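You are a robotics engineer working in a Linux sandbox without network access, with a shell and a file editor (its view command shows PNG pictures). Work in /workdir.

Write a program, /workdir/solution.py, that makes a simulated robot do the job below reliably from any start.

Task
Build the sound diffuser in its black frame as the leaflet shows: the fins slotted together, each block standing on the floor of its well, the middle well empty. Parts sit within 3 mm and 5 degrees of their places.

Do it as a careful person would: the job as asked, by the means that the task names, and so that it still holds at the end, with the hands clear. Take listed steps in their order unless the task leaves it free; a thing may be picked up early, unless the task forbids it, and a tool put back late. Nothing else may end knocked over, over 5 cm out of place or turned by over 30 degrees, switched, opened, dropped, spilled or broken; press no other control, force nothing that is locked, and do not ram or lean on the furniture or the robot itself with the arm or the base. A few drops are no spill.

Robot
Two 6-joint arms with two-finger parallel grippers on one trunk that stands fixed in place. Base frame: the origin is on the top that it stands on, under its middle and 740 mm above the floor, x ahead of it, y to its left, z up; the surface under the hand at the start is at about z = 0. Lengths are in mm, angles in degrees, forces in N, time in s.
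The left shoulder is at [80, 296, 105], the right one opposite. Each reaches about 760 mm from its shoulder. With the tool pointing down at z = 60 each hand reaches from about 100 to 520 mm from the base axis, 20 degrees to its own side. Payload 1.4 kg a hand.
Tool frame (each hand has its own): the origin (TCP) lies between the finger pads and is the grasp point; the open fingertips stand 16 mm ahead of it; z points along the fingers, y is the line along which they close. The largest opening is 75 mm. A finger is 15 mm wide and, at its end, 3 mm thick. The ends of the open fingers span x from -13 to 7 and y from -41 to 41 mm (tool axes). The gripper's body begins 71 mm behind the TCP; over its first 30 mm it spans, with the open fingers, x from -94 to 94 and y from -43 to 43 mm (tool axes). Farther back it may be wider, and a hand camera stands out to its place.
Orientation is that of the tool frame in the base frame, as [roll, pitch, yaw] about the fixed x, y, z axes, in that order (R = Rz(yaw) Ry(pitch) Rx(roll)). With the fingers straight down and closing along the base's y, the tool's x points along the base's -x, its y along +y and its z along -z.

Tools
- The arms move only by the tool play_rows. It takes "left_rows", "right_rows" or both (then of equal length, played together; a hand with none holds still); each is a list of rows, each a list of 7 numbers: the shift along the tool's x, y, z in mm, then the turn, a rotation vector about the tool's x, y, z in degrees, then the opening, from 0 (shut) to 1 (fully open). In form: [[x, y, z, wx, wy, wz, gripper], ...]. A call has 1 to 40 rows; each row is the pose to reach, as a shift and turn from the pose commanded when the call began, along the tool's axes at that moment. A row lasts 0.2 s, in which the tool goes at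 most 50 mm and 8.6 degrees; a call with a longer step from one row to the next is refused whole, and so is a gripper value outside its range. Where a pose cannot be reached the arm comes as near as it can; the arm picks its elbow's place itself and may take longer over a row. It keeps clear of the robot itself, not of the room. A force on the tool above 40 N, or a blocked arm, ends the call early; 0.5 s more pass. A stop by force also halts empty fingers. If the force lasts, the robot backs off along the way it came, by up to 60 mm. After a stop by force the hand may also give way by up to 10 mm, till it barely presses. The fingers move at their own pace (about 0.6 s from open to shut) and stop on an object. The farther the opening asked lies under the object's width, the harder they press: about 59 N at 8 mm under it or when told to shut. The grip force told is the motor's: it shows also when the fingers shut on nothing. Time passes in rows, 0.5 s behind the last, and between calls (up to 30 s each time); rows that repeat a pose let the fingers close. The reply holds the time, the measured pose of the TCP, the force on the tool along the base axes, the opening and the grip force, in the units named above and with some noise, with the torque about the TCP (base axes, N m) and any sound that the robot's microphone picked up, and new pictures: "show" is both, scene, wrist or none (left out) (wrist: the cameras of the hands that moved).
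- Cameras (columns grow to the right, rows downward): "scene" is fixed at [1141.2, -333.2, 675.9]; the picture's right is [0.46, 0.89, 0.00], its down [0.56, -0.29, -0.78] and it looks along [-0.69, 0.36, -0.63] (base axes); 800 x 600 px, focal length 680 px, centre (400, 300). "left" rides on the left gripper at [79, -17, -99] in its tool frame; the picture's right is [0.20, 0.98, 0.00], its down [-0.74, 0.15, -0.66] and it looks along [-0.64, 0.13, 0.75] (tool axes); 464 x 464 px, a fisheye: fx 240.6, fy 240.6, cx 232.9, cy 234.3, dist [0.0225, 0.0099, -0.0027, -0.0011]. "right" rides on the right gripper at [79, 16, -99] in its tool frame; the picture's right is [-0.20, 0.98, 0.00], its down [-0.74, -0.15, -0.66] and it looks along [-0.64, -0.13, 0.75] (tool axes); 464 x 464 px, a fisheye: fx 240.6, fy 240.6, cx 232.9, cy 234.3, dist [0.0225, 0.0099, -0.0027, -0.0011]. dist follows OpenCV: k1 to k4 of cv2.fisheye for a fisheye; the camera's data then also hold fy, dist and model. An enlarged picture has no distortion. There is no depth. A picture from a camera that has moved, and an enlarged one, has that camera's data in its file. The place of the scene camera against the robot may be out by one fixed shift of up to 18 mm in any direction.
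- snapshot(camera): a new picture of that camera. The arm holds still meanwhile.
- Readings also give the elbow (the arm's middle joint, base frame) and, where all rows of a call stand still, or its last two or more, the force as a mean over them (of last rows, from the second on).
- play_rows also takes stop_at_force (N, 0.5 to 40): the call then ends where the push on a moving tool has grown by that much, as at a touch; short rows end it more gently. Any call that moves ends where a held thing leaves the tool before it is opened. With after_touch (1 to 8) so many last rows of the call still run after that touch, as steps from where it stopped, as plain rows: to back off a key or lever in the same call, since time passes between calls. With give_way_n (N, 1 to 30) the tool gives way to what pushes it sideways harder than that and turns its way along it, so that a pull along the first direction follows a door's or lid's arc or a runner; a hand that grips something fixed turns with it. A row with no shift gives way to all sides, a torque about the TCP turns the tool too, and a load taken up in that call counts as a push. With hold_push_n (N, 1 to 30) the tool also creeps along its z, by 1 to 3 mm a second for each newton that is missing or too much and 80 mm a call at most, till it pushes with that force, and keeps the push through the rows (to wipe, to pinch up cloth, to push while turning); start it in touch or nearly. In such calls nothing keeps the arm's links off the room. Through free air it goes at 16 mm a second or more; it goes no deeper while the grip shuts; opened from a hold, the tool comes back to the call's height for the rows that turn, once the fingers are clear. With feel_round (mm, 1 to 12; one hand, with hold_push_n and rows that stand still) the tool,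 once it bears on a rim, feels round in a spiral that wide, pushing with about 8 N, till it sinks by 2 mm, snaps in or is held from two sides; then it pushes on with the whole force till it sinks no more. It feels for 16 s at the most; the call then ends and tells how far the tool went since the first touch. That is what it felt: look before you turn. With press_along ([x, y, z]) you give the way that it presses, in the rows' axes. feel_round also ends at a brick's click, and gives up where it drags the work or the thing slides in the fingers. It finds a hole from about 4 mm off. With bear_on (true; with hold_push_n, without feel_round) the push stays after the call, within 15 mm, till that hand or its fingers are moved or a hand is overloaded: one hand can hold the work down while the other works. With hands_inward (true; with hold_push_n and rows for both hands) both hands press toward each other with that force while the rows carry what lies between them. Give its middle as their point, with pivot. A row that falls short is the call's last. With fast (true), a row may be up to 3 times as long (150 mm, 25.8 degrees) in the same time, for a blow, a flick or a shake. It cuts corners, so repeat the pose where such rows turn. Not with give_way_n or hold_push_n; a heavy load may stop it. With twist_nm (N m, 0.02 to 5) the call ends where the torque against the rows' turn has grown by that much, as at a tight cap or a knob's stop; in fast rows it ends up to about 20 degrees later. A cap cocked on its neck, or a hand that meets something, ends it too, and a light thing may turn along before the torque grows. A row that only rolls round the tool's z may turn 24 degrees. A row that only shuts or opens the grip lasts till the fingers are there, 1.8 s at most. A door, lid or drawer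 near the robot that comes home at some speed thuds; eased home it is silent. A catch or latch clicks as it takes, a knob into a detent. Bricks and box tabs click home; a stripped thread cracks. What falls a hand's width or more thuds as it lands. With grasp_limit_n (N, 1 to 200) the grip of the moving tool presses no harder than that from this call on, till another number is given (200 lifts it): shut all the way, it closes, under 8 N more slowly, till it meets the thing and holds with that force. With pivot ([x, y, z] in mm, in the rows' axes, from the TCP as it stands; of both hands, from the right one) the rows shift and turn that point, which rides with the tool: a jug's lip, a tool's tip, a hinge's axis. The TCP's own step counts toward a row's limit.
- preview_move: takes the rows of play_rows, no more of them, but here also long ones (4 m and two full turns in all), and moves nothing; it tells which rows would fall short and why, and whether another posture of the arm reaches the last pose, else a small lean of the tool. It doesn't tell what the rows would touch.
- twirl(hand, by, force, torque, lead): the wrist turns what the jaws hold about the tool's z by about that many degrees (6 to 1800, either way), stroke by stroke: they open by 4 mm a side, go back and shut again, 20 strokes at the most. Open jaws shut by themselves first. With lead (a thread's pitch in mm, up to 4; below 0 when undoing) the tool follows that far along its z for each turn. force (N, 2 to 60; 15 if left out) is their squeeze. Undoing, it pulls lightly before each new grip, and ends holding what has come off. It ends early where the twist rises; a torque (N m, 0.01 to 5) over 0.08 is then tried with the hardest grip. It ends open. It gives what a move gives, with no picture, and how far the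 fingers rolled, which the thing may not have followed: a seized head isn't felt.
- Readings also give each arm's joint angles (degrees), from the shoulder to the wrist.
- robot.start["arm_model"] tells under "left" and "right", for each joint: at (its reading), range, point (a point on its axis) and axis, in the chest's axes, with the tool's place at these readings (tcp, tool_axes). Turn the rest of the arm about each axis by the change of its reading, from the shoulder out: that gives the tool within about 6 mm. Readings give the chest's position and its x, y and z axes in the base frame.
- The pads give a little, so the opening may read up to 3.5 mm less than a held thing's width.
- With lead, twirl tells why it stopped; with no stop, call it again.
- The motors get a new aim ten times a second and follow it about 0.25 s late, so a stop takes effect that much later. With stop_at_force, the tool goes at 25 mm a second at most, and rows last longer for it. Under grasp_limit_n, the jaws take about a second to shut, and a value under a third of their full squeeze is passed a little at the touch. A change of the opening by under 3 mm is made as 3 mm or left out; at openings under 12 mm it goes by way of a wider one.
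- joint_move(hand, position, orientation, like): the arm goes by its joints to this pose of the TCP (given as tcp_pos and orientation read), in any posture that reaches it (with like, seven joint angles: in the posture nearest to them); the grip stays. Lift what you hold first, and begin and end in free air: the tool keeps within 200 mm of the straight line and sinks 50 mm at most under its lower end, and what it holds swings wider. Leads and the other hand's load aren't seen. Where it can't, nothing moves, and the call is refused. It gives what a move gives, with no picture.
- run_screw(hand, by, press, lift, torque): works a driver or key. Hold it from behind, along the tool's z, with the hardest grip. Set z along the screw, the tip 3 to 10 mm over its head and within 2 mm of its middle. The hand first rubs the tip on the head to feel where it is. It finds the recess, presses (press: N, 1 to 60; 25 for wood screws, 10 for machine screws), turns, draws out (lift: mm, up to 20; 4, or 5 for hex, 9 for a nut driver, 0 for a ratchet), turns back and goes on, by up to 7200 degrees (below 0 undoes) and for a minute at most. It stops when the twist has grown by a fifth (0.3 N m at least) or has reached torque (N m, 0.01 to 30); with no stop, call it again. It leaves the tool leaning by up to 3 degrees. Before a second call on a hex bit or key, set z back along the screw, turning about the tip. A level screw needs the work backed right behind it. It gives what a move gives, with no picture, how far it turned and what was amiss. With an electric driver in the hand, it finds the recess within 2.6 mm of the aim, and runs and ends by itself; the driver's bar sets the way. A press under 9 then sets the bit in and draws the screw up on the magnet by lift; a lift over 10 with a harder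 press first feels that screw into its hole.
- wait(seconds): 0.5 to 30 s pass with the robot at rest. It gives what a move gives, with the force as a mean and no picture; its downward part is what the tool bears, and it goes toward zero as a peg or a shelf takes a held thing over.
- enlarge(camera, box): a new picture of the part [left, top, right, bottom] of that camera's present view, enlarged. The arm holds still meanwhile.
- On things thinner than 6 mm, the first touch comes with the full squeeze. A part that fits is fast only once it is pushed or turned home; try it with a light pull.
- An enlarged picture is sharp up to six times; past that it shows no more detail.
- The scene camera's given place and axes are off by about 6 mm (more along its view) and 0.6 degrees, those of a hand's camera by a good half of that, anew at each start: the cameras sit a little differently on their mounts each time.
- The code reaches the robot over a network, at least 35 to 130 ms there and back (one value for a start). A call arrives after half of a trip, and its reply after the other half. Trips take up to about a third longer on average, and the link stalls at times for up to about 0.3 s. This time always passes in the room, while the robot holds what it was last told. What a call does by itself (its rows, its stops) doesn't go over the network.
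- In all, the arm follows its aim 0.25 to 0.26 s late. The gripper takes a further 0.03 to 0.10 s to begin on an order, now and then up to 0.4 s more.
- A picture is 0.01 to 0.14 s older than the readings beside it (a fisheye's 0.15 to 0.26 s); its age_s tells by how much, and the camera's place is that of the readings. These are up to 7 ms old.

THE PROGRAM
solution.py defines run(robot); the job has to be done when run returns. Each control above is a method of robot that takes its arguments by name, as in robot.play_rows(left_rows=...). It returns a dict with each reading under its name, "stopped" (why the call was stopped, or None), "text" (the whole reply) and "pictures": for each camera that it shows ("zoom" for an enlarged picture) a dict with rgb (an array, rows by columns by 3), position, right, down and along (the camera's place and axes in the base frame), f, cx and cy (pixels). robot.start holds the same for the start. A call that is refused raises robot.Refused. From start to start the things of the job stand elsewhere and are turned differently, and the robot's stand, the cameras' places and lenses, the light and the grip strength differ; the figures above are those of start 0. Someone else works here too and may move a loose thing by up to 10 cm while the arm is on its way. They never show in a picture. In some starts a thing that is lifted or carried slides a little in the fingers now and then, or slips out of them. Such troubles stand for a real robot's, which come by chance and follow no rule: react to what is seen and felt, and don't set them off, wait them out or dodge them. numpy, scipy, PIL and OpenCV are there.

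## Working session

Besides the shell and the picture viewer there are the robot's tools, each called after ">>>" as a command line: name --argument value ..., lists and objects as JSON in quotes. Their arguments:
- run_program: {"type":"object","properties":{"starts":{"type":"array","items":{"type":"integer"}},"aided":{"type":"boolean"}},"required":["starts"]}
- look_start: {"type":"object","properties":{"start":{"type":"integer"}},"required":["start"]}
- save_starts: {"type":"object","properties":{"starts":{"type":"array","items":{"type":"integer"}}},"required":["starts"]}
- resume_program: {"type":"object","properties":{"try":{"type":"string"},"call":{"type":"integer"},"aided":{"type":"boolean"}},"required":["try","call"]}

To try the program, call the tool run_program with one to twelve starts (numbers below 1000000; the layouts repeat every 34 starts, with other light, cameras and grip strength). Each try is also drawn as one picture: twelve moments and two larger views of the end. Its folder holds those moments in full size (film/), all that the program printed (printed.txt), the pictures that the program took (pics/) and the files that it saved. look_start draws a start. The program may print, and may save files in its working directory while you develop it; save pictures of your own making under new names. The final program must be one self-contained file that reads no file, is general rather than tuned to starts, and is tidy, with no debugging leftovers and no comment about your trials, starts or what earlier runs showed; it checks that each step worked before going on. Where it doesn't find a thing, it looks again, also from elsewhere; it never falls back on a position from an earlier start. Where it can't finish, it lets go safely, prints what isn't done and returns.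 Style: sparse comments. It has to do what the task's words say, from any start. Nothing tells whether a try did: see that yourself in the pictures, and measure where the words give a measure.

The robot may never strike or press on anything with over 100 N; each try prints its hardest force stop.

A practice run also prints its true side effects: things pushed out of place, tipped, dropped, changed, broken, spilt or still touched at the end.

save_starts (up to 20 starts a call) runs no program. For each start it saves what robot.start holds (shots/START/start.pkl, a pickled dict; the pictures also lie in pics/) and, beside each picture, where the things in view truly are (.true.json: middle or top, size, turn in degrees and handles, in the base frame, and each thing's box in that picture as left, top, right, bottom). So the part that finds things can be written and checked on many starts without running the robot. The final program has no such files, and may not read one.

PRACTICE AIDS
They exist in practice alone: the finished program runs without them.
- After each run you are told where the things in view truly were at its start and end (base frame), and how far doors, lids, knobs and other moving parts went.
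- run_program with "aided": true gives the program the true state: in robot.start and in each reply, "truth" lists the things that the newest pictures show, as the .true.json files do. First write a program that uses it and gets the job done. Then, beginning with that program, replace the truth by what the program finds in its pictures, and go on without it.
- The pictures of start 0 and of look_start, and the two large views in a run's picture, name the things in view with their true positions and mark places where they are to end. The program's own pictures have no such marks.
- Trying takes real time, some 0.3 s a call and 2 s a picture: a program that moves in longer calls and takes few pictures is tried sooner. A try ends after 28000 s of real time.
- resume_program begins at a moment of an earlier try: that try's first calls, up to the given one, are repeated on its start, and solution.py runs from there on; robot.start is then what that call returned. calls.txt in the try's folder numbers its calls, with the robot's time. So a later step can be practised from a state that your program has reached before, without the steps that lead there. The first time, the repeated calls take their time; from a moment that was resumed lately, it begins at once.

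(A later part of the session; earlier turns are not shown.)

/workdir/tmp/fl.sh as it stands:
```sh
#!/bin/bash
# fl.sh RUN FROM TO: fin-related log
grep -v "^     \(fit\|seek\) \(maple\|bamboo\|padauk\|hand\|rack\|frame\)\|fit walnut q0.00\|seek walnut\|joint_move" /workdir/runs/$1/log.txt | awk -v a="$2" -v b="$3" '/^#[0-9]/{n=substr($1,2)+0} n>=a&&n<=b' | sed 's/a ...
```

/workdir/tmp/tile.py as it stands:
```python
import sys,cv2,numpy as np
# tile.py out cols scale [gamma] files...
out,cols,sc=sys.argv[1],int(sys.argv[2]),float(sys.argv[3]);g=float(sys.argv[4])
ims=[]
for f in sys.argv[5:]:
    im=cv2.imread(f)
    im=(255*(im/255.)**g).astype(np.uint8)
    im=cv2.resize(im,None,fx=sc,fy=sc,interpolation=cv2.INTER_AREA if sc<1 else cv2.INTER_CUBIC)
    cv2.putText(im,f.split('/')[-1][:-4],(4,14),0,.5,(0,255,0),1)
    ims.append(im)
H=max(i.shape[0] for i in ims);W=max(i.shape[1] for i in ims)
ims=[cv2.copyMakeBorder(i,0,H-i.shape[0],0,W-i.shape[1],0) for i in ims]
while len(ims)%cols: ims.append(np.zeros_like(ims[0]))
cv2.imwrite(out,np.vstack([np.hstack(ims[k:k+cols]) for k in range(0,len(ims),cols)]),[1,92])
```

>>> run_program --starts '[202,203,204,205,206,207,208,209,210,211,213,214]'

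```text
start 202: the program ran to its end; ended at 937 s after 453 calls; force stops 0; side effects: none; picture: runs/061_start202/film.png
truly, at the start (base frame, mm): diffuser frame middle [518.0, -51.0, 18.0], turned -2.0 degrees; long fin middle [760.0, 37.0, 22.0], turned 0.0 degrees; long fin middle [760.0, 75.0, 22.0], turned 0.0 degrees; short fin middle [760.0, -115.0, 22.0], turned 0.0 degrees; short fin middle [760.0, -77.0, 22.0], turned 0.0 degrees; short fin middle [760.0, -39.0, 22.0], turned 0.0 degrees; short fin middle [760.0, -1.0, 22.0], turned 0.0 degrees; maple diffuser block middle [355.0, -117.0, 25.0], turned 29.0 degrees; maple diffuser block middle [341.0, -198.0, 25.0], turned 14.0 degrees; maple diffuser block middle [265.0, -147.0, 25.0], turned -6.0 degrees; maple diffuser block middle [314.0, -51.0, 25.0], turned 7.0 degrees; bamboo diffuser block middle [251.0, -26.0, 34.0], turned -9.0 degrees; bamboo diffuser block middle [194.0, -43.0, 34.0], turned -4.0 degrees; bamboo diffuser block middle [101.0, -129.0, 34.0], turned 0.0 degrees; padauk diffuser block middle [339.0, 20.0, 43.0], turned 11.0 degrees; padauk diffuser block middle [260.0, 76.0, 43.0], turned 7.0 degrees
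truly, at the end (base frame, mm): diffuser frame middle [498.0, -59.0, 18.0], turned -6.0 degrees; long fin middle [500.0, -39.0, 35.0], turned -6.0 degrees; long fin middle [496.0, -79.0, 35.0], turned -6.0 degrees; short fin middle [559.0, -65.0, 35.0], turned 84.0 degrees; short fin middle [518.0, -61.0, 35.0], turned 84.0 degrees; short fin middle [477.0, -57.0, 35.0], turned 85.0 degrees; short fin middle [437.0, -53.0, 35.0], turned 84.0 degrees; maple diffuser block middle [579.0, -67.0, 43.0], turned -96.0 degrees; maple diffuser block middle [534.0, -104.0, 43.0], turned -6.0 degrees; maple diffuser block middle [461.0, -15.0, 43.0], turned -5.0 degrees; maple diffuser block middle [453.0, -96.0, 43.0], turned -6.0 degrees; bamboo diffuser block middle [416.0, -51.0, 52.0], turned -96.0 degrees; bamboo diffuser block middle [494.0, -100.0, 52.0], turned -6.0 degrees; bamboo diffuser block middle [543.0, -22.0, 52.0], turned -6.0 degrees; padauk diffuser block middle [538.0, -63.0, 61.0], turned -6.0 degrees; padauk diffuser block middle [420.0, -10.0, 61.0], turned 175.0 degrees
326 Setback: stopped in row 5 (right hand): the held thing left the tool; 
388 Setback: stopped in row 18 (right hand): the held thing left the tool;
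The diffuser is built.

start 203: the program ran to its end; ended at 897 s after 411 calls; force stops 0; side effects: none; picture: runs/061_start203/film.png
truly, at the start (base frame, mm): diffuser frame middle [512.0, -11.0, 18.0], turned -3.0 degrees; long fin middle [760.0, 37.0, 22.0], turned 0.0 degrees; long fin middle [760.0, 75.0, 22.0], turned 0.0 degrees; short fin middle [760.0, -115.0, 22.0], turned 0.0 degrees; short fin middle [760.0, -77.0, 22.0], turned 0.0 degrees; short fin middle [760.0, -39.0, 22.0], turned 0.0 degrees; short fin middle [760.0, -1.0, 22.0], turned 0.0 degrees; maple diffuser block middle [428.0, -194.0, 25.0], turned 37.0 degrees; maple diffuser block middle [291.0, -118.0, 25.0], turned 9.0 degrees; maple diffuser block middle [194.0, -179.0, 25.0], turned -14.0 degrees; maple diffuser block middle [362.0, -159.0, 25.0], turned -15.0 degrees; bamboo diffuser block middle [251.0, -45.0, 34.0], turned 12.0 degrees; bamboo diffuser block middle [192.0, 25.0, 34.0], turned 22.0 degrees; bamboo diffuser block middle [83.0, -96.0, 34.0], turned 24.0 degrees; padauk diffuser block middle [321.0, 40.0, 43.0], turned -2.0 degrees; padauk diffuser block middle [262.0, 25.0, 43.0], turned -2.0 degrees
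truly, at the end (base frame, mm): diffuser frame middle [513.0, -23.0, 18.0], turned -7.0 degrees; long fin middle [515.0, -3.0, 35.0], turned -7.0 degrees; long fin middle [510.0, -44.0, 35.0], turned -7.0 degrees; short fin middle [573.0, -31.0, 35.0], turned 83.0 degrees; short fin middle [533.0, -26.0, 35.0], turned 83.0 degrees; short fin middle [492.0, -21.0, 35.0], turned 83.0 degrees; short fin middle [452.0, -16.0, 35.0], turned 83.0 degrees; maple diffuser block middle [467.0, -60.0, 43.0], turned -7.0 degrees; maple diffuser block middle [476.0, 22.0, 43.0], turned -6.0 degrees; maple diffuser block middle [548.0, -69.0, 43.0], turned -97.0 degrees; maple diffuser block middle [594.0, -34.0, 43.0], turned -7.0 degrees; bamboo diffuser block middle [507.0, -64.0, 52.0], turned -7.0 degrees; bamboo diffuser block middle [431.0, -14.0, 52.0], turned -7.0 degrees; bamboo diffuser block middle [558.0, 13.0, 52.0], turned -97.0 degrees; padauk diffuser block middle [553.0, -28.0, 61.0], turned -97.0 degrees; padauk diffuser block middle [599.0, 7.0, 61.0], turned -97.0 degrees
The diffuser is built.

start 204: the program ran to its end; ended at 866 s after 400 calls; force stops 0; side effects: none; picture: runs/061_start204/film.png
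truly, at the start (base frame, mm): diffuser frame middle [489.0, -79.0, 18.0], turned 5.0 degrees; long fin middle [760.0, 37.0, 22.0], turned 0.0 degrees; long fin middle [760.0, 75.0, 22.0], turned 0.0 degrees; short fin middle [760.0, -115.0, 22.0], turned 0.0 degrees; short fin middle [760.0, -77.0, 22.0], turned 0.0 degrees; short fin middle [760.0, -39.0, 22.0], turned 0.0 degrees; short fin middle [760.0, -1.0, 22.0], turned 0.0 degrees; maple diffuser block middle [335.0, -172.0, 25.0], turned 7.0 degrees; maple diffuser block middle [269.0, -200.0, 25.0], turned 3.0 degrees; maple diffuser block middle [157.0, -147.0, 25.0], turned -20.0 degrees; maple diffuser block middle [313.0, -112.0, 25.0], turned 12.0 degrees; bamboo diffuser block middle [251.0, -53.0, 34.0], turned 0.0 degrees; bamboo diffuser block middle [193.0, -33.0, 34.0], turned -8.0 degrees; bamboo diffuser block middle [120.0, -29.0, 34.0], turned 9.0 degrees; padauk diffuser block middle [405.0, 77.0, 43.0], turned -14.0 degrees; padauk diffuser block middle [258.0, 27.0, 43.0], turned -8.0 degrees
truly, at the end (base frame, mm): diffuser frame middle [502.0, -90.0, 18.0], turned -4.0 degrees; long fin middle [504.0, -70.0, 35.0], turned -4.0 degrees; long fin middle [501.0, -111.0, 35.0], turned -4.0 degrees; short fin middle [564.0, -94.0, 35.0], turned 86.0 degrees; short fin middle [523.0, -92.0, 35.0], turned 86.0 degrees; short fin middle [482.0, -89.0, 35.0], turned 86.0 degrees; short fin middle [441.0, -86.0, 35.0], turned 86.0 degrees; maple diffuser block middle [464.0, -47.0, 43.0], turned -3.0 degrees; maple diffuser block middle [540.0, -134.0, 43.0], turned -4.0 degrees; maple diffuser block middle [584.0, -96.0, 43.0], turned -4.0 degrees; maple diffuser block middle [459.0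, -128.0, 43.0], turned -4.0 degrees; bamboo diffuser block middle [421.0, -85.0, 52.0], turned -94.0 degrees; bamboo diffuser block middle [499.0, -131.0, 52.0], turned -94.0 degrees; bamboo diffuser block middle [546.0, -52.0, 52.0], turned -95.0 degrees; padauk diffuser block middle [424.0, -44.0, 61.0], turned -94.0 degrees; padauk diffuser block middle [543.0, -93.0, 61.0], turned -94.0 degrees
187 Setback: a maple part is not where it was
The diffuser is built.

start 205: the program ran to its end; ended at 823 s after 393 calls; force stops 0; side effects: none; picture: runs/061_start205/film.png
truly, at the start (base frame, mm): diffuser frame middle [513.0, -19.0, 18.0], turned -5.0 degrees; long fin middle [760.0, 37.0, 22.0], turned 0.0 degrees; long fin middle [760.0, 75.0, 22.0], turned 0.0 degrees; short fin middle [760.0, -115.0, 22.0], turned 0.0 degrees; short fin middle [760.0, -77.0, 22.0], turned 0.0 degrees; short fin middle [760.0, -39.0, 22.0], turned 0.0 degrees; short fin middle [760.0, -1.0, 22.0], turned 0.0 degrees; maple diffuser block middle [310.0, -174.0, 25.0], turned 34.0 degrees; maple diffuser block middle [245.0, -181.0, 25.0], turned 0.0 degrees; maple diffuser block middle [173.0, -186.0, 25.0], turned 22.0 degrees; maple diffuser block middle [324.0, -103.0, 25.0], turned 17.0 degrees; bamboo diffuser block middle [273.0, -44.0, 34.0], turned -5.0 degrees; bamboo diffuser block middle [270.0, 88.0, 34.0], turned -35.0 degrees; bamboo diffuser block middle [123.0, -122.0, 34.0], turned -20.0 degrees; padauk diffuser block middle [338.0, 21.0, 43.0], turned -2.0 degrees; padauk diffuser block middle [280.0, 20.0, 43.0], turned -1.0 degrees
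truly, at the end (base frame, mm): diffuser frame middle [513.0, -24.0, 18.0], turned -9.0 degrees; long fin middle [516.0, -4.0, 35.0], turned -9.0 degrees; long fin middle [510.0, -45.0, 35.0], turned -9.0 degrees; short fin middle [573.0, -34.0, 35.0], turned 81.0 degrees; short fin middle [533.0, -28.0, 35.0], turned 81.0 degrees; short fin middle [493.0, -22.0, 35.0], turned 81.0 degrees; short fin middle [452.0, -15.0, 35.0], turned 81.0 degrees; maple diffuser block middle [478.0, 22.0, 43.0], turned -8.0 degrees; maple diffuser block middle [546.0, -72.0, 43.0], turned -9.0 degrees; maple diffuser block middle [594.0, -37.0, 43.0], turned -99.0 degrees; maple diffuser block middle [466.0, -59.0, 43.0], turned -9.0 degrees; bamboo diffuser block middle [506.0, -65.0, 52.0], turned -99.0 degrees; bamboo diffuser block middle [432.0, -13.0, 52.0], turned -99.0 degrees; bamboo diffuser block middle [559.0, 10.0, 52.0], turned -9.0 degrees; padauk diffuser block middle [438.0, 28.0, 61.0], turned -99.0 degrees; padauk diffuser block middle [553.0, -31.0, 61.0], turned -9.0 degrees
The diffuser is built.

start 206: the program ran to its end; ended at 923 s after 435 calls; force stops 0; side effects: none; picture: runs/061_start206/film.png
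truly, at the start (base frame, mm): diffuser frame middle [499.0, -57.0, 18.0], turned -24.0 degrees; long fin middle [760.0, 37.0, 22.0], turned 0.0 degrees; long fin middle [760.0, 75.0, 22.0], turned 0.0 degrees; short fin middle [760.0, -115.0, 22.0], turned 0.0 degrees; short fin middle [760.0, -77.0, 22.0], turned 0.0 degrees; short fin middle [760.0, -39.0, 22.0], turned 0.0 degrees; short fin middle [760.0, -1.0, 22.0], turned 0.0 degrees; maple diffuser block middle [386.0, -212.0, 25.0], turned 22.0 degrees; maple diffuser block middle [267.0, -203.0, 25.0], turned -11.0 degrees; maple diffuser block middle [220.0, -137.0, 25.0], turned -14.0 degrees; maple diffuser block middle [329.0, -20.0, 25.0], turned 14.0 degrees; bamboo diffuser block middle [270.0, -52.0, 34.0], turned 0.0 degrees; bamboo diffuser block middle [184.0, -17.0, 34.0], turned 18.0 degrees; bamboo diffuser block middle [127.0, -152.0, 34.0], turned -20.0 degrees; padauk diffuser block middle [319.0, 42.0, 43.0], turned 7.0 degrees; padauk diffuser block middle [253.0, 28.0, 43.0], turned 4.0 degrees
truly, at the end (base frame, mm): diffuser frame middle [531.0, -81.0, 18.0], turned -27.0 degrees; long fin middle [540.0, -63.0, 35.0], turned -27.0 degrees; long fin middle [521.0, -100.0, 35.0], turned -27.0 degrees; short fin middle [585.0, -110.0, 35.0], turned 63.0 degrees; short fin middle [548.0, -91.0, 35.0], turned 63.0 degrees; short fin middle [512.0, -73.0, 35.0], turned 63.0 degrees; short fin middle [476.0, -54.0, 35.0], turned 63.0 degrees; maple diffuser block middle [512.0, -27.0, 43.0], turned -27.0 degrees; maple diffuser block middle [604.0, -119.0, 43.0], turned -27.0 degrees; maple diffuser block middle [548.0, -137.0, 43.0], turned -117.0 degrees; maple diffuser block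 middle [475.0, -100.0, 43.0], turned -117.0 degrees; bamboo diffuser block middle [457.0, -45.0, 52.0], turned -27.0 degrees; bamboo diffuser block middle [512.0, -118.0, 52.0], turned -117.0 degrees; bamboo diffuser block middle [586.0, -64.0, 52.0], turned -27.0 degrees; padauk diffuser block middle [567.0, -100.0, 61.0], turned -117.0 degrees; padauk diffuser block middle [622.0, -83.0, 61.0], turned -117.0 degrees
271 Setback: a bamboo part is not where it was
301 Setback: stopped in row 2 (right hand): the held thing left the tool; 
424 Setback: the frame is not where it was
The diffuser is built.

start 207: the program ran to its end; ended at 846 s after 397 calls; force stops 0; side effects: none; picture: runs/061_start207/film.png
truly, at the start (base frame, mm): diffuser frame middle [515.0, -78.0, 18.0], turned -8.0 degrees; long fin middle [760.0, 37.0, 22.0], turned 0.0 degrees; long fin middle [760.0, 75.0, 22.0], turned 0.0 degrees; short fin middle [760.0, -115.0, 22.0], turned 0.0 degrees; short fin middle [760.0, -77.0, 22.0], turned 0.0 degrees; short fin middle [760.0, -39.0, 22.0], turned 0.0 degrees; short fin middle [760.0, -1.0, 22.0], turned 0.0 degrees; maple diffuser block middle [345.0, -199.0, 25.0], turned 19.0 degrees; maple diffuser block middle [262.0, -204.0, 25.0], turned 14.0 degrees; maple diffuser block middle [331.0, -140.0, 25.0], turned -1.0 degrees; maple diffuser block middle [350.0, -75.0, 25.0], turned 10.0 degrees; bamboo diffuser block middle [268.0, -27.0, 34.0], turned -3.0 degrees; bamboo diffuser block middle [210.0, -44.0, 34.0], turned 0.0 degrees; bamboo diffuser block middle [106.0, -127.0, 34.0], turned 29.0 degrees; padauk diffuser block middle [327.0, 48.0, 43.0], turned -7.0 degrees; padauk diffuser block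 middle [259.0, 54.0, 43.0], turned -10.0 degrees
truly, at the end (base frame, mm): diffuser frame middle [512.0, -85.0, 18.0], turned -12.0 degrees; long fin middle [516.0, -65.0, 35.0], turned -12.0 degrees; long fin middle [507.0, -105.0, 35.0], turned -12.0 degrees; short fin middle [572.0, -99.0, 35.0], turned 77.0 degrees; short fin middle [531.0, -90.0, 35.0], turned 78.0 degrees; short fin middle [492.0, -81.0, 35.0], turned 78.0 degrees; short fin middle [452.0, -73.0, 35.0], turned 78.0 degrees; maple diffuser block middle [592.0, -103.0, 43.0], turned -102.0 degrees; maple diffuser block middle [542.0, -134.0, 43.0], turned -12.0 degrees; maple diffuser block middle [480.0, -37.0, 43.0], turned -12.0 degrees; maple diffuser block middle [463.0, -117.0, 43.0], turned -12.0 degrees; bamboo diffuser block middle [432.0, -69.0, 52.0], turned -102.0 degrees; bamboo diffuser block middle [503.0, -126.0, 52.0], turned -12.0 degrees; bamboo diffuser block middle [560.0, -54.0, 52.0], turned -103.0 degrees; padauk diffuser block middle [440.0, -28.0, 61.0], turned -102.0 degrees; padauk diffuser block middle [551.0, -94.0, 61.0], turned -103.0 degrees
The diffuser is built.

start 208: the program ran to its end; ended at 817 s after 401 calls; force stops 0; side effects: none; picture: runs/061_start208/film.png
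truly, at the start (base frame, mm): diffuser frame middle [490.0, -86.0, 18.0], turned 8.0 degrees; long fin middle [760.0, 37.0, 22.0], turned 0.0 degrees; long fin middle [760.0, 75.0, 22.0], turned 0.0 degrees; short fin middle [760.0, -115.0, 22.0], turned 0.0 degrees; short fin middle [760.0, -77.0, 22.0], turned 0.0 degrees; short fin middle [760.0, -39.0, 22.0], turned 0.0 degrees; short fin middle [760.0, -1.0, 22.0], turned 0.0 degrees; maple diffuser block middle [330.0, -97.0, 25.0], turned 4.0 degrees; maple diffuser block middle [247.0, -199.0, 25.0], turned 0.0 degrees; maple diffuser block middle [180.0, -110.0, 25.0], turned 36.0 degrees; maple diffuser block middle [315.0, -156.0, 25.0], turned 10.0 degrees; bamboo diffuser block middle [270.0, -53.0, 34.0], turned 13.0 degrees; bamboo diffuser block middle [193.0, -23.0, 34.0], turned -33.0 degrees; bamboo diffuser block middle [104.0, -90.0, 34.0], turned 14.0 degrees; padauk diffuser block middle [385.0, 40.0, 43.0], turned 4.0 degrees; padauk diffuser block middle [265.0, 30.0, 43.0], turned -31.0 degrees
truly, at the end (base frame, mm): diffuser frame middle [499.0, -103.0, 18.0], turned -6.0 degrees; long fin middle [500.0, -83.0, 35.0], turned -6.0 degrees; long fin middle [496.0, -124.0, 35.0], turned -6.0 degrees; short fin middle [559.0, -109.0, 35.0], turned 84.0 degrees; short fin middle [519.0, -105.0, 35.0], turned 84.0 degrees; short fin middle [478.0, -102.0, 35.0], turned 85.0 degrees; short fin middle [437.0, -98.0, 35.0], turned 85.0 degrees; maple diffuser block middle [454.0, -140.0, 43.0], turned -6.0 degrees; maple diffuser block middle [580.0, -112.0, 43.0], turned -6.0 degrees; maple diffuser block middle [535.0, -148.0, 43.0], turned -6.0 degrees; maple diffuser block middle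 [461.0, -59.0, 43.0], turned -5.0 degrees; bamboo diffuser block middle [417.0, -96.0, 52.0], turned -6.0 degrees; bamboo diffuser block middle [495.0, -144.0, 52.0], turned -96.0 degrees; bamboo diffuser block middle [543.0, -67.0, 52.0], turned -96.0 degrees; padauk diffuser block middle [421.0, -55.0, 61.0], turned -5.0 degrees; padauk diffuser block middle [539.0, -108.0, 61.0], turned -96.0 degrees
The diffuser is built.

start 209: the program ran to its end; ended at 958 s after 442 calls; force stops 0; side effects: none; picture: runs/061_start209/film.png
truly, at the start (base frame, mm): diffuser frame middle [489.0, -33.0, 18.0], turned -2.0 degrees; long fin middle [760.0, 37.0, 22.0], turned 0.0 degrees; long fin middle [760.0, 75.0, 22.0], turned 0.0 degrees; short fin middle [760.0, -115.0, 22.0], turned 0.0 degrees; short fin middle [760.0, -77.0, 22.0], turned 0.0 degrees; short fin middle [760.0, -39.0, 22.0], turned 0.0 degrees; short fin middle [760.0, -1.0, 22.0], turned 0.0 degrees; maple diffuser block middle [430.0, -169.0, 25.0], turned 32.0 degrees; maple diffuser block middle [289.0, -106.0, 25.0], turned 15.0 degrees; maple diffuser block middle [297.0, -236.0, 25.0], turned 35.0 degrees; maple diffuser block middle [329.0, -21.0, 25.0], turned -7.0 degrees; bamboo diffuser block middle [243.0, 50.0, 34.0], turned 19.0 degrees; bamboo diffuser block middle [225.0, -51.0, 34.0], turned -6.0 degrees; bamboo diffuser block middle [132.0, -155.0, 34.0], turned -23.0 degrees; padauk diffuser block middle [425.0, 129.0, 43.0], turned 4.0 degrees; padauk diffuser block middle [328.0, 41.0, 43.0], turned 17.0 degrees
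truly, at the end (base frame, mm): diffuser frame middle [514.0, -49.0, 18.0], turned -8.0 degrees; long fin middle [517.0, -29.0, 35.0], turned -8.0 degrees; long fin middle [511.0, -70.0, 35.0], turned -8.0 degrees; short fin middle [574.0, -58.0, 35.0], turned 82.0 degrees; short fin middle [534.0, -53.0, 35.0], turned 82.0 degrees; short fin middle [494.0, -47.0, 35.0], turned 82.0 degrees; short fin middle [453.0, -41.0, 35.0], turned 82.0 degrees; maple diffuser block middle [595.0, -61.0, 43.0], turned -98.0 degrees; maple diffuser block middle [478.0, -4.0, 43.0], turned -7.0 degrees; maple diffuser block middle [548.0, -96.0, 43.0], turned -8.0 degrees; maple diffuser block middle [467.0, -85.0, 43.0], turned -98.0 degrees; bamboo diffuser block middle [432.0, -39.0, 52.0], turned -8.0 degrees; bamboo diffuser block middle [508.0, -91.0, 52.0], turned -98.0 degrees; bamboo diffuser block middle [560.0, -15.0, 52.0], turned -8.0 degrees; padauk diffuser block middle [600.0, -21.0, 61.0], turned 82.0 degrees; padauk diffuser block middle [438.0, 2.0, 61.0], turned -8.0 degrees
220 Setback: a maple part is not where it was
311 Setback: stopped in row 8 (right hand): the held thing left the tool; 
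The diffuser is built.

start 210: the program ran to its end; ended at 861 s after 401 calls; force stops 0; side effects: none; picture: runs/061_start210/film.png
truly, at the start (base frame, mm): diffuser frame middle [495.0, -100.0, 18.0], turned 0.0 degrees; long fin middle [760.0, 37.0, 22.0], turned 0.0 degrees; long fin middle [760.0, 75.0, 22.0], turned 0.0 degrees; short fin middle [760.0, -115.0, 22.0], turned 0.0 degrees; short fin middle [760.0, -77.0, 22.0], turned 0.0 degrees; short fin middle [760.0, -39.0, 22.0], turned 0.0 degrees; short fin middle [760.0, -1.0, 22.0], turned 0.0 degrees; maple diffuser block middle [376.0, -226.0, 25.0], turned 19.0 degrees; maple diffuser block middle [308.0, -120.0, 25.0], turned 1.0 degrees; maple diffuser block middle [248.0, -175.0, 25.0], turned -11.0 degrees; maple diffuser block middle [347.0, -66.0, 25.0], turned -1.0 degrees; bamboo diffuser block middle [255.0, -44.0, 34.0], turned -18.0 degrees; bamboo diffuser block middle [182.0, -47.0, 34.0], turned 6.0 degrees; bamboo diffuser block middle [103.0, 7.0, 34.0], turned -29.0 degrees; padauk diffuser block middle [323.0, 14.0, 43.0], turned 12.0 degrees; padauk diffuser block middle [262.0, 28.0, 43.0], turned -5.0 degrees
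truly, at the end (base frame, mm): diffuser frame middle [497.0, -110.0, 18.0], turned -5.0 degrees; long fin middle [498.0, -90.0, 35.0], turned -5.0 degrees; long fin middle [495.0, -130.0, 35.0], turned -5.0 degrees; short fin middle [558.0, -115.0, 35.0], turned 85.0 degrees; short fin middle [517.0, -112.0, 35.0], turned 85.0 degrees; maple diffuser block middle [534.0, -155.0, 43.0], turned -5.0 degrees; maple diffuser block middle [459.0, -66.0, 43.0], turned -4.0 degrees; maple diffuser block middle [579.0, -117.0, 43.0], turned -95.0 degrees; maple diffuser block middle [452.0, -148.0, 43.0], turned -5.0 degrees; bamboo diffuser block middle [415.0, -104.0, 52.0], turned -94.0 degrees; bamboo diffuser block middle [541.0, -73.0, 52.0], turned -95.0 degrees; bamboo diffuser block middle [493.0, -151.0, 52.0], turned -95.0 degrees; padauk diffuser block middle [418.0, -63.0, 61.0], turned -5.0 degrees; padauk diffuser block middle [538.0, -114.0, 61.0], turned -95.0 degrees; padauk diffuser block middle [582.0, -77.0, 61.0], turned -95.0 degrees; walnut diffuser block middle [575.0, -158.0, 70.0], turned -95.0 degrees
The diffuser is built.

start 211: the program ran to its end; ended at 303 s after 148 calls; force stops 0; side effects: none; picture: runs/061_start211/film.png
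truly, at the start (base frame, mm): diffuser frame middle [512.0, -30.0, 18.0], turned 9.0 degrees; long fin middle [760.0, 37.0, 22.0], turned 0.0 degrees; long fin middle [760.0, 75.0, 22.0], turned 0.0 degrees; short fin middle [760.0, -115.0, 22.0], turned 0.0 degrees; short fin middle [760.0, -77.0, 22.0], turned 0.0 degrees; short fin middle [760.0, -39.0, 22.0], turned 0.0 degrees; short fin middle [760.0, -1.0, 22.0], turned 0.0 degrees; maple diffuser block middle [411.0, -215.0, 25.0], turned 32.0 degrees; maple diffuser block middle [297.0, -174.0, 25.0], turned -25.0 degrees; maple diffuser block middle [204.0, -163.0, 25.0], turned -2.0 degrees; maple diffuser block middle [327.0, -75.0, 25.0], turned 4.0 degrees; bamboo diffuser block middle [269.0, -49.0, 34.0], turned 4.0 degrees; bamboo diffuser block middle [181.0, -28.0, 34.0], turned 4.0 degrees; bamboo diffuser block middle [112.0, -80.0, 34.0], turned -34.0 degrees; padauk diffuser block middle [322.0, 60.0, 43.0], turned 13.0 degrees; padauk diffuser block middle [256.0, 90.0, 43.0], turned 13.0 degrees
truly, at the end (base frame, mm): diffuser frame middle [480.0, -216.0, 18.0], turned -9.0 degrees; long fin middle [483.0, -195.0, 35.0], turned -9.0 degrees; long fin middle [774.0, 75.0, 22.0], turned 0.0 degrees; short fin middle [760.0, -115.0, 22.0], turned 0.0 degrees; short fin middle [760.0, -77.0, 22.0], turned 0.0 degrees; short fin middle [760.0, -39.0, 22.0], turned 0.0 degrees; short fin middle [760.0, -1.0, 22.0], turned 0.0 degrees; maple diffuser block middle [236.0, -239.0, 25.0], turned 18.0 degrees; maple diffuser block middle [297.0, -174.0, 25.0], turned -25.0 degrees; maple diffuser block middle [204.0, -163.0, 25.0], turned -2.0 degrees; maple diffuser block middle [327.0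, -75.0, 25.0], turned 4.0 degrees; bamboo diffuser block middle [269.0, -49.0, 34.0], turned 4.0 degrees; bamboo diffuser block middle [181.0, -28.0, 34.0], turned 4.0 degrees; padauk diffuser block middle [322.0, 60.0, 43.0], turned 13.0 degrees; padauk diffuser block middle [256.0, 90.0, 43.0], turned 13.0 degrees; padauk diffuser block middle [188.0, 39.0, 43.0], turned -14.0 degrees
21 Setback: the frame is not where it was
69 Setback: the fingers missed a fin
86 Setback: a fin is out of reach
96 Setback: a fin is out of reach
106 Setback: a fin is out of reach
116 Setback: a fin is out of reach
126 Setback: a fin is out of reach
136 Setback: a fin is out of reach
146 Setback: a fin is out of reach
Not done. Parts still to be placed: 1 long, 4 short, 4 maple, 3 bamboo, 3 padauk, 4 walnut

start 213: the program ran to its end; ended at 753 s after 349 calls; force stops 0; side effects: none; picture: runs/061_start213/film.png
truly, at the start (base frame, mm): diffuser frame middle [542.0, -76.0, 18.0], turned 6.0 degrees; long fin middle [760.0, 35.0, 22.0], turned 0.0 degrees; long fin middle [761.0, 77.0, 25.0], turned 0.0 degrees; short fin middle [760.0, -115.0, 22.0], turned 0.0 degrees; short fin middle [760.0, -77.0, 22.0], turned 0.0 degrees; short fin middle [760.0, -39.0, 22.0], turned 0.0 degrees; short fin middle [760.0, -1.0, 22.0], turned 0.0 degrees; maple diffuser block middle [379.0, -151.0, 25.0], turned 20.0 degrees; maple diffuser block middle [214.0, -19.0, 25.0], turned -6.0 degrees; maple diffuser block middle [180.0, -191.0, 25.0], turned 17.0 degrees; maple diffuser block middle [340.0, -47.0, 25.0], turned 12.0 degrees; bamboo diffuser block middle [276.0, -36.0, 34.0], turned 7.0 degrees; bamboo diffuser block middle [299.0, -169.0,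 34.0], turned 19.0 degrees; bamboo diffuser block middle [107.0, 14.0, 34.0], turned 19.0 degrees; padauk diffuser block middle [356.0, 28.0, 43.0], turned 5.0 degrees; padauk diffuser block middle [296.0, 22.0, 43.0], turned 7.0 degrees
truly, at the end (base frame, mm): diffuser frame middle [482.0, -222.0, 18.0], turned -10.0 degrees; long fin middle [486.0, -202.0, 35.0], turned -10.0 degrees; long fin middle [478.0, -242.0, 35.0], turned -10.0 degrees; short fin middle [543.0, -233.0, 35.0], turned 80.0 degrees; short fin middle [502.0, -226.0, 35.0], turned 80.0 degrees; short fin middle [769.0, -68.0, 17.0], turned -18.0 degrees; short fin middle [462.0, -219.0, 35.0], turned 80.0 degrees; maple diffuser block middle [150.0, -92.0, 25.0], turned 66.0 degrees; maple diffuser block middle [214.0, -19.0, 25.0], turned -6.0 degrees; maple diffuser block middle [180.0, -191.0, 25.0], turned 17.0 degrees; maple diffuser block middle [340.0, -47.0, 25.0], turned 12.0 degrees; bamboo diffuser block middle [276.0, -36.0, 34.0], turned 7.0 degrees; bamboo diffuser block middle [299.0, -169.0, 34.0], turned 19.0 degrees; padauk diffuser block middle [356.0, 28.0, 43.0], turned 5.0 degrees; padauk diffuser block middle [296.0, 22.0, 43.0], turned 7.0 degrees; walnut diffuser block middle [122.0, 114.0, 52.0], turned 21.0 degrees
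145 Setback: the fingers missed a fin
193 Setback: no short part is to be seen
215 Setback: no short part is to be seen
237 Setback: no short part is to be seen
259 Setback: no short part is to be seen
281 Setback: no short part is to be seen
303 Setback: no short part is to be seen
325 Setback: no short part is to be seen
347 Setback: no short part is to be seen
Not done. Parts still to be placed: 1 short, 4 maple, 3 bamboo, 3 padauk, 4 walnut

start 214: the program ran to its end; ended at 928 s after 436 calls; force stops 0; side effects: none; picture: runs/061_start214/film.png
truly, at the start (base frame, mm): diffuser frame middle [522.0, -17.0, 18.0], turned 1.0 degrees; long fin middle [760.0, 37.0, 22.0], turned 0.0 degrees; long fin middle [760.0, 75.0, 22.0], turned 0.0 degrees; short fin middle [760.0, -115.0, 22.0], turned 0.0 degrees; short fin middle [760.0, -77.0, 22.0], turned 0.0 degrees; short fin middle [760.0, -39.0, 22.0], turned 0.0 degrees; short fin middle [760.0, -1.0, 22.0], turned 0.0 degrees; maple diffuser block middle [418.0, -200.0, 25.0], turned 4.0 degrees; maple diffuser block middle [338.0, -184.0, 25.0], turned -10.0 degrees; maple diffuser block middle [308.0, -115.0, 25.0], turned 8.0 degrees; maple diffuser block middle [418.0, -135.0, 25.0], turned -18.0 degrees; bamboo diffuser block middle [251.0, -12.0, 34.0], turned 6.0 degrees; bamboo diffuser block middle [194.0, -26.0, 34.0], turned -6.0 degrees; bamboo diffuser block middle [86.0, 16.0, 34.0], turned 27.0 degrees; padauk diffuser block middle [320.0, 21.0, 43.0], turned 8.0 degrees; padauk diffuser block middle [338.0, 88.0, 43.0], turned 3.0 degrees
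truly, at the end (base frame, mm): diffuser frame middle [511.0, -31.0, 18.0], turned -5.0 degrees; long fin middle [512.0, -11.0, 35.0], turned -5.0 degrees; long fin middle [509.0, -52.0, 35.0], turned -5.0 degrees; short fin middle [572.0, -37.0, 35.0], turned 85.0 degrees; short fin middle [531.0, -33.0, 35.0], turned 85.0 degrees; short fin middle [490.0, -29.0, 35.0], turned 85.0 degrees; short fin middle [449.0, -26.0, 35.0], turned 85.0 degrees; maple diffuser block middle [547.0, -76.0, 43.0], turned -5.0 degrees; maple diffuser block middle [473.0, 13.0, 43.0], turned -5.0 degrees; maple diffuser block middle [466.0, -68.0, 43.0], turned -5.0 degrees; maple diffuser block middle [592.0, -39.0, 43.0], turned -95.0 degrees; bamboo diffuser block middle [429.0, -24.0, 52.0], turned -95.0 degrees; bamboo diffuser block middle [555.0, 6.0, 52.0], turned -6.0 degrees; bamboo diffuser block middle [507.0, -72.0, 52.0], turned -95.0 degrees; padauk diffuser block middle [551.0, -35.0, 61.0], turned -95.0 degrees; padauk diffuser block middle [433.0, 17.0, 61.0], turned -5.0 degrees
11 Setback: a maple part is not where it was
The diffuser is built.
```

```bash
cd /workdir; tmp/fl.sh 061_start211 14 24; echo ...; tmp/fl.sh 061_start211 60 87 | grep -v "seek\|fit walnut"; echo ======; tmp/fl.sh 061_start213 138 146;  tmp/fl.sh 061_start213 180 194 | cut -c1-140
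```

```text
#14 t32 2 F [-1.9 -1.1 -3.6] gap 35.0 52.6 
 line to [ 423.71 -212.13 77.37] miss [-0.99 -0.18 -2.19] [-0.19 0.6 0.03]
=== put_block ('maple', ([ 424.36, -210.97, 22.78])) [ 255. -235.23 0. ]
#15 t36 13 F [ 0.9 -0.4 3.4] gap 35.0 52.7 
#16 look at [ 252.46 -234.98 76.38]
#17 t38 6 F [1. 0.5 9.4] gap 35.0 52.9 
 line to [ 250.04 -236.46 49.91] miss [-0.72 0.4 4.72] [-0.13 0.42 0.24]
#18 t39 1 F [0.4 1.1 2.4] gap 52.0 0.1 
#19 t40 3 F [-1.5 0.2 -2.9] gap 52.0 0.1 
 line to [ 248.14 -236.67 84.82] miss [-0.65 -0.14 1.09] [ 0.13 -0.37 0.03]
#20 t44 14 F [-3.1 -2.3 0. ] gap 30.0 0.0 
#21 look at [530.75 -92.33 85.94]
!!! TROUBLE Trouble('the frame is not where it was') g:1879 fill_grooves:1690 g:1879 move_frame:1510 check_frame:1261
=== saved 21 trouble
#23 t46 1 F [-0.9 -0.5 0.6] gap 42.0 0.0 
#24 t49 13 F [9.6 5.4 5.6] gap 42.0 0.0 
 line to [ 459.81 -124.26 200. ] miss [ 0.72 0.65 -0.74] [-0.17 -0.16 -0.36]
...
#60 t127 1 F [0.5 0.7 3.1] gap 3.0 52.8 
 line to [ 492.42 -188.21 54.03] miss [ 0.1 -0.1 0. ] [-0. -0. -0.]
#61 t128 1 F [0. 0.1 1.4] gap 16.0 0.0 
#62 t129 3 F [-5.2 -0.8 -2.2] gap 16.0 0.1 
 line to [ 491.65 -188.6 91.33] miss [-0.8 -0.05 -4.25] [-0.11 0.5 0.12]
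#63 look at [ 490.95 -188.65 87.08]
 fit long q0.67 n150 [-0.33 0.23 0.41] [ 0.19 0.03 -0.06]
 fit long? q0.67 n150 [-0.35 0.25 0.65] [ 0.17 0.01 -0.06]
=== saved 63 in
=== fill_grooves long [ 0. -20.5 18. ]
=== draw_fin ('long', ([774.54, 84.08, 5. ]))
#64 t135 15 F [-4.5 -3.9 1. ] gap 24.0 0.0 
#65 look at [644.41 76.04 62.54]
 fit long q0.55 n34 [-0.54 -0.14 0.07] [-0.01 -0.05 -0.09]
#66 t137 6 F [-6.1 -3.3 0.1] gap 24.0 0.0 
 line to [655.14 77.4 43.62] miss [-4.44 1.92 -0.12] [-0.17 0.52 0.04]
#67 t140 8 F [1.1 1.6 2.1] gap 24.0 0.0 
 line to [666.14 77.5 38.62] miss [-0.06 1.67 8.04] [ 0.27 -0.34 0.05]
#68 t141 4 F [-1.6 -0.8 1.4] gap 24.0 0.1 
 crept miss [-1.25 0.67 1.35] [ 0.04 0.04 -0.05] stretch 4.5
#69 t142 1 F [-0.8 0.1 0.3] gap 0.0 40.5 
!!! TROUBLE Trouble('the fingers missed a fin') work:1742 g:1879 fill_grooves:1697 g:1879 draw_fin:1576
=== saved 69 trouble
#71 t143 1 F [-1.1 0.5 0.6] gap 0.0 39.9 
#72 t144 1 F [-3.8 -1.7 -0.8] gap 24.0 0.0 
#73 t149 21 F [-0.5 -0.1 -3.1] gap 24.0 0.1 
 line to [614.51 46.03 200. ] miss [ 0.54 -0.23 -5.71] [-0.42 0.43 0.11]
#75 t154 20 F [3.8 0.5 3.6] gap 24.0 0.0 
#76 look at [ 330.65 -189.79 272.1 ]
#77 t162 7 F [-2.3 -3. -6. ] gap 24.0 0.0 
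#78 look at [305.69 -39.34 323.02]
#79 t168 9 F [-4.6 -0.7 -1.7] gap 24.0 0.0 
#80 look at [519.34 -87.19 251.96]
=== survey missing ['long'] not upright [] frame [ 496.83 -209.31]
=== saved 80 survey
=== find_seated long
#81 t172 13 F [ 1.3 -0.1 -0.9] gap 75.0 0.1 
#82 look at [ 460.31 -229.59 247.63]
#83 t177 15 F [7.6 2.4 4.9] gap 75.0 0.0 
#84 look at [ 457.25 -227.02 248.2 ]
=== find_fin long
#85 t182 12 F [7.2 2.1 2.2] gap 75.0 0.2 
#86 look at [664.65 -54.06 144.49]
=== fill_grooves long [ 0. -20.5 18. ]
!!! TROUBLE Trouble('a fin is out of reach') work:1742 g:1879 fill_grooves:1693 fin_space:1559 fin_way:1548
=== saved 86 trouble
======
#138 t281 3 F [-3.4 -0.9 -1.7] gap 15.8 0.0 
 line to [ 499.7 -226.12 96.5 ] miss [0.3 0.5 0.38] [ 0.03 0.02 -0. ]
#139 look at [ 499.59 -225.65 96.78]
 fit short q0.60 n97 [ 0.06 -0.03 0.15] [-0. -0.01 0.13]
 fit short? q0.60 n97 [-0.09 -0.05 1.38] [ 0.39 -0.16 0.19]
=== saved 139 in
=== fill_grooves short [-20.5 0. 18. ]
=== draw_fin ('short', ([756.96, -32.97, 5. ]))
#140 t288 25 F [6.3 4.1 1.2] gap 23.9 0.1 
#141 look at [671.09 -32.93 61.44]
 fit short q0.08 n38 [0.36 0.09 0.01] [-0.03 0.02 -0.17]
#142 t291 6 F [-2.9 -0.8 0.9] gap 23.9 0.1 
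 line to [682.24 -33.38 41.46] miss [-2.8 0.92 2.47] [-0.32 0.09 0.22]
#143 t293 8 F [-7. -3.5 -0.4] gap 23.9 0.0 
 line to [693.24 -33.33 36.46] miss [0.92 0.31 4.59] [ 0.14 -0.25 -0.16]
#144 t294 4 F [2. 0.5 1.2] gap 23.9 0.0 
 crept miss [ 0.06 -0.1 2.11] [ 0.02 0.04 -0.14] stretch 8.5
#145 t295 1 F [-3.2 -1.9 0.1] gap 0.0 42.3 
!!! TROUBLE Trouble('the fingers missed a fin') work:1742 g:1879 fill_grooves:1697 g:1879 draw_fin:1576
=== saved 145 trouble
#180 t374 15 F [-9.1 1.1 -1.7] gap 13.6 0.1 
 line to [ 482.74 -339.26 36.8 ] miss [0.35 0.92 0.62] [-0.1 -0.05 -0.07]
#181 t374 1 F [-4.5 1.1 -0.6] gap 2.8 55.0 
#182 look at [ 483.88 -338.47 38.21]
 seek short True 43 44 46 47 60 60 61 60 47 45 45 from [ 3.81 0. 38.14] to [ 2.01 -0. 37.49] [ -0. -169.76 0.08]
#183 t377 2 F [-0.6 1. -2.9] gap 2.8 55.3 
 line to [ 484.11 -338.32 68.14] miss [-1.43 0.58 -4.29] [0.19 0.37 0.14]
#184 t381 20 F [4.6 0.8 1.1] gap 2.8 55.1 
#185 look at [ 457.7 -225.61 107.87]
 fit short q0.52 n73 [-0.1 -0.32 0.49] [ 0.06 -0.04 0.04]
 fit short? q0.51 n75 [-0.16 -0.49 1.09] [ 0.22 -0.12 0. ]
 REL near [-3.8 2. 46.63] far [-4.47 0.93 59.63] roll 0.57
#186 t385 10 F [-4. -1.5 0. ] gap 2.8 55.0 
 line to [ 458.93 -221.43 73.16] miss [-0.44 -0.17 -1.86] [ 0.06 0.13 -0.04]
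#187 look at [ 458.52 -221.61 71.4 ]
 fit short q0.57 n67 [-0.1 -0.15 0.38] [ 0.07 -0.04 0.05]
 fit short? q0.58 n68 [-0.09 -0.11 0.4 ] [ 0.14 -0.04 0.06]
 REL near [ 0.62 0.72 11. ] far [-0.11 0.59 24.72] roll -0.08
#188 t390 18 F [4.6 1. 9.1] gap 2.8 54.9 
 line to [ 459.19 -219.32 45.51] miss [ 0.77 -0.81 9.21] [ 0.11 -0.45 -0.14]
#189 look at [ 459.9 -219.94 54.81]
 fit short q0.65 n63 [-0.11 -0.1 0.34] [0.03 0. 0.03]
 fit short? q0.65 n63 [-0.12 -0.15 0.34] [-0.03 0.01 0.02]
 REL near [-0.68 0.08 0.94] far [-0.68 -0.2 1.34] roll -0.51
=== release ('short', ([ 460.74, -215.24, 19.14])) [-20.5 0. 18. ]
#190 t392 1 F [ 0.9 -0.6 4.6] gap 2.8 54.7 
 line to [ 459.81 -219.52 55.35] miss [-0.01 0.2 0.38] [-0.11 -0.08 0.08]
#191 t394 1 F [-0.2 0. 0.4] gap 15.8 0.0 
#192 t395 3 F [ 4.9 1.2 -1.1] gap 15.8 0.1 
 line to [ 459.81 -219.23 96.04] miss [-0.19 0.2 0.07] [ 0.02 -0.06 0.02]
#193 look at [ 459.62 -219.17 96.2 ]
 fit short q0.61 n91 [ 0.05 -0.14 0.17] [ 0.07 -0.17 -0.08]
 fit short? q0.61 n91 [-0.05 -0.01 1.27] [ 0.61 -0.33 -0.01]
=== saved 193 in
!!! TROUBLE Trouble('no short part is to be seen') finish:1769 work:1741
=== saved 193 trouble
```

```bash
cd /workdir; ls runs/061_start213/pics | grep scene | head -3; ls runs/061_start211/pics | grep scene | head -3; grep -n "draw_fin\|fit short q0.[0-3]\|fit long q0.[0-3]" runs/061_start213/log.txt | head -20 | cut -c1-140; python tmp/tile.py tmp/a.jpg 3 0.55 1 runs/061_start213/v009.jpg runs/061_start213/v141.jpg runs/061_start213/v162.jpg runs/061_start211/v065.jpg runs/061_start211/v086.jpg runs/061_start213/$(ls runs/061_start213 | grep "^v" | sed -n 20p)
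```

```text
000_scene.json
000_scene.png
178_scene.json
000_scene.json
000_scene.png
028_scene.json
124:=== draw_fin ('long', array([757.46,  44.11,   5.  ]))
128:     fit long q0.30 n35 [-0.31 -0.03  0.24] [ 0.05  0.06 -0.08]
191:=== draw_fin ('long', array([756.42,  81.51,   5.  ]))
195:     fit long q0.16 n21 [-0.1   0.26  0.06] [-0.    0.05 -0.12]
260:=== draw_fin ('short', array([ 757.87, -108.49,    5.  ]))
329:=== draw_fin ('short', array([757.59, -70.55,   5.  ]))
333:     fit short q0.29 n44 [-1.16 -1.08  0.34] [ 0.2  -0.01  0.04]
398:=== draw_fin ('short', array([756.96, -32.97,   5.  ]))
402:     fit short q0.08 n38 [0.36 0.09 0.01] [-0.03  0.02 -0.17]
410:!!! TROUBLE Trouble('the fingers missed a fin') work:1742 g:1879 fill_grooves:1697 g:1879 draw_fin:1576
512:=== draw_fin ('short', array([756.9 ,   5.04,   5.  ]))
516:     fit short q0.39 n38 [ 0.31  0.42 -0.2 ] [-0.21 -0.09  0.08]
```

View /workdir/tmp/a.jpg

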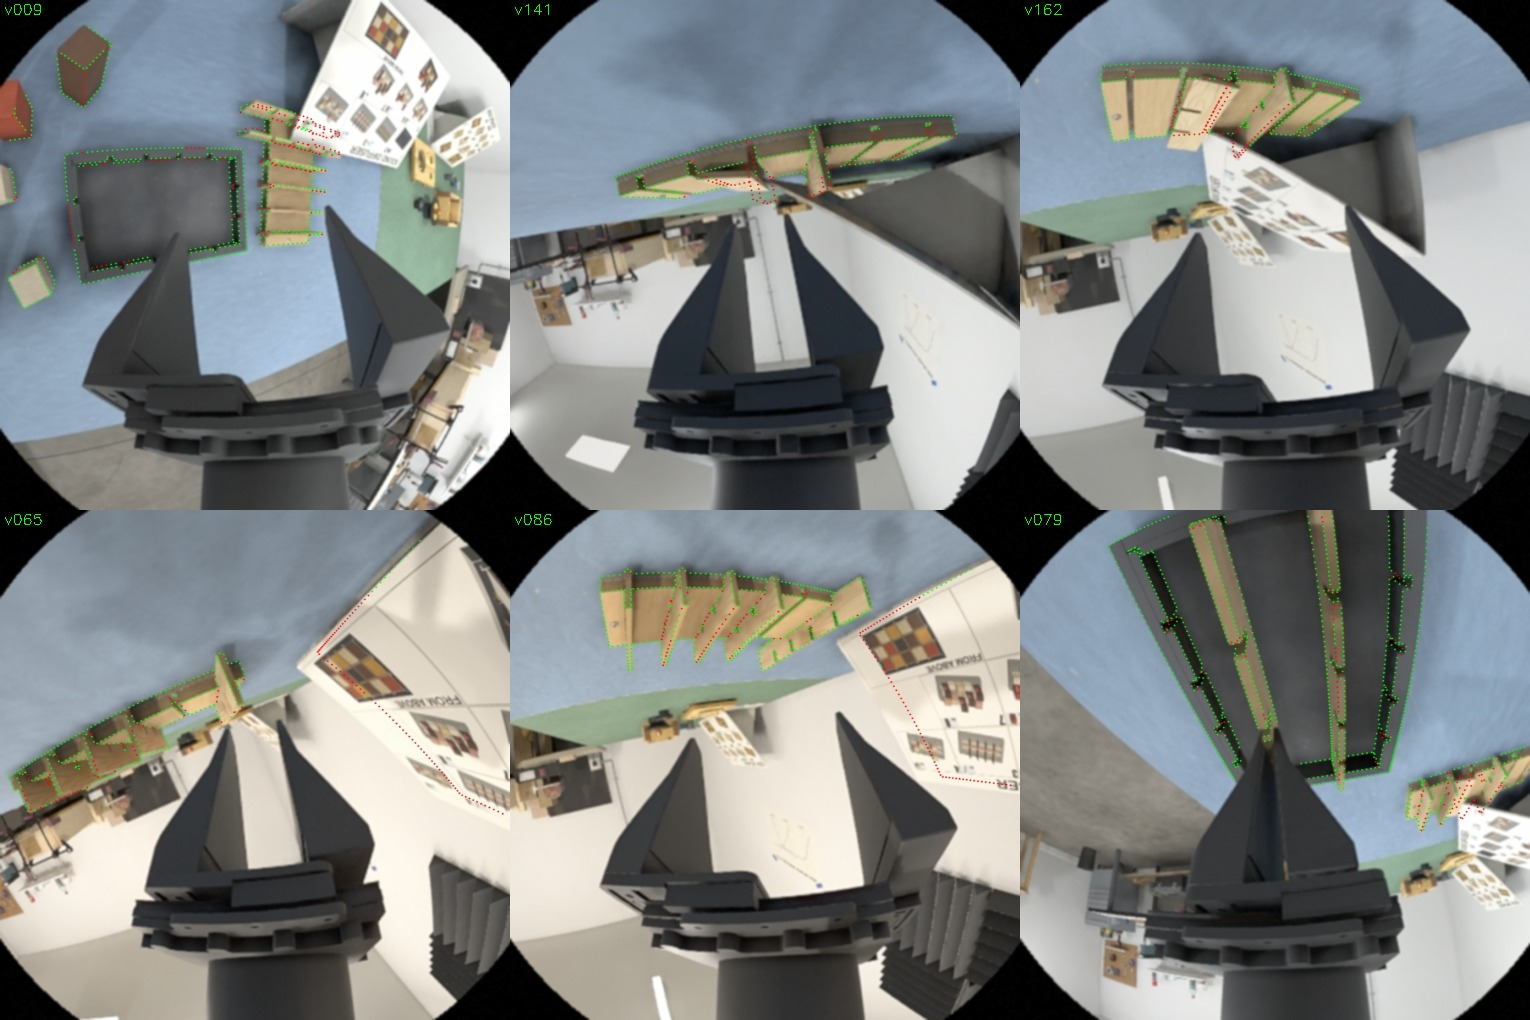

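```bash
cd /workdir; grep -A2 "=== draw_fin" runs/061_start213/log.txt | grep "look at" | cut -c1-5 | tr '\n' ' '; F=$(grep -A2 "=== draw_fin" runs/061_start213/log.txt | grep "look at" | head -4 | awk '{printf "runs/061_start213/v%03d.jpg ", substr($1,2)}'); python tmp/tile.py tmp/a.jpg 4 0.42 1 $F; cat tmp/fal.py; grep -A8 "=== find_tumbled" runs/061_start213/log.txt | grep "seek\|look" | head -8 | cut -c1-140
```

```text
#39 l #63 l #89 l #115  #141  #170  exec(open('/workdir/tmp/dev.py').read())
def fallen(run):
    job=state(f'../tmp/fallen_{run}.state');job.sights=[]
    for pic,T,h,hand,gap in pickle.load(open(f'/workdir/tmp/fallen_{run}.pkl','rb')):
        v=View(pic);v.T=T;v.hand,v.gap=hand,gap;job.sights.append((v,likeness(v),h))
    return job
RUNS=['054_start189','054_start150','054_start168','051_start189']
#166 look at [ 637.13 -100.38  174.27]
     seek short False 12 12 from [834.97  -3.64  34.88] to [834.97  -3.64  34.88] [-22.99 -70.47  72.64]
#168 look at [631.21 -85.34 175.57]
#213 look at [ 668.19 -156.14  153.4 ]
     seek short False 37 27 from [755.05 -79.81  14.43] to [755.05 -79.81  14.43] [91.6  11.39 19.23]
#215 look at [ 656.5  -119.21  150.4 ]
#235 look at [614.44 -80.69 199.52]
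     seek short False 16 15 from [883.41  31.43  47.93] to [883.41  31.43  47.93] [-42.27  -1.73  11.96]
```

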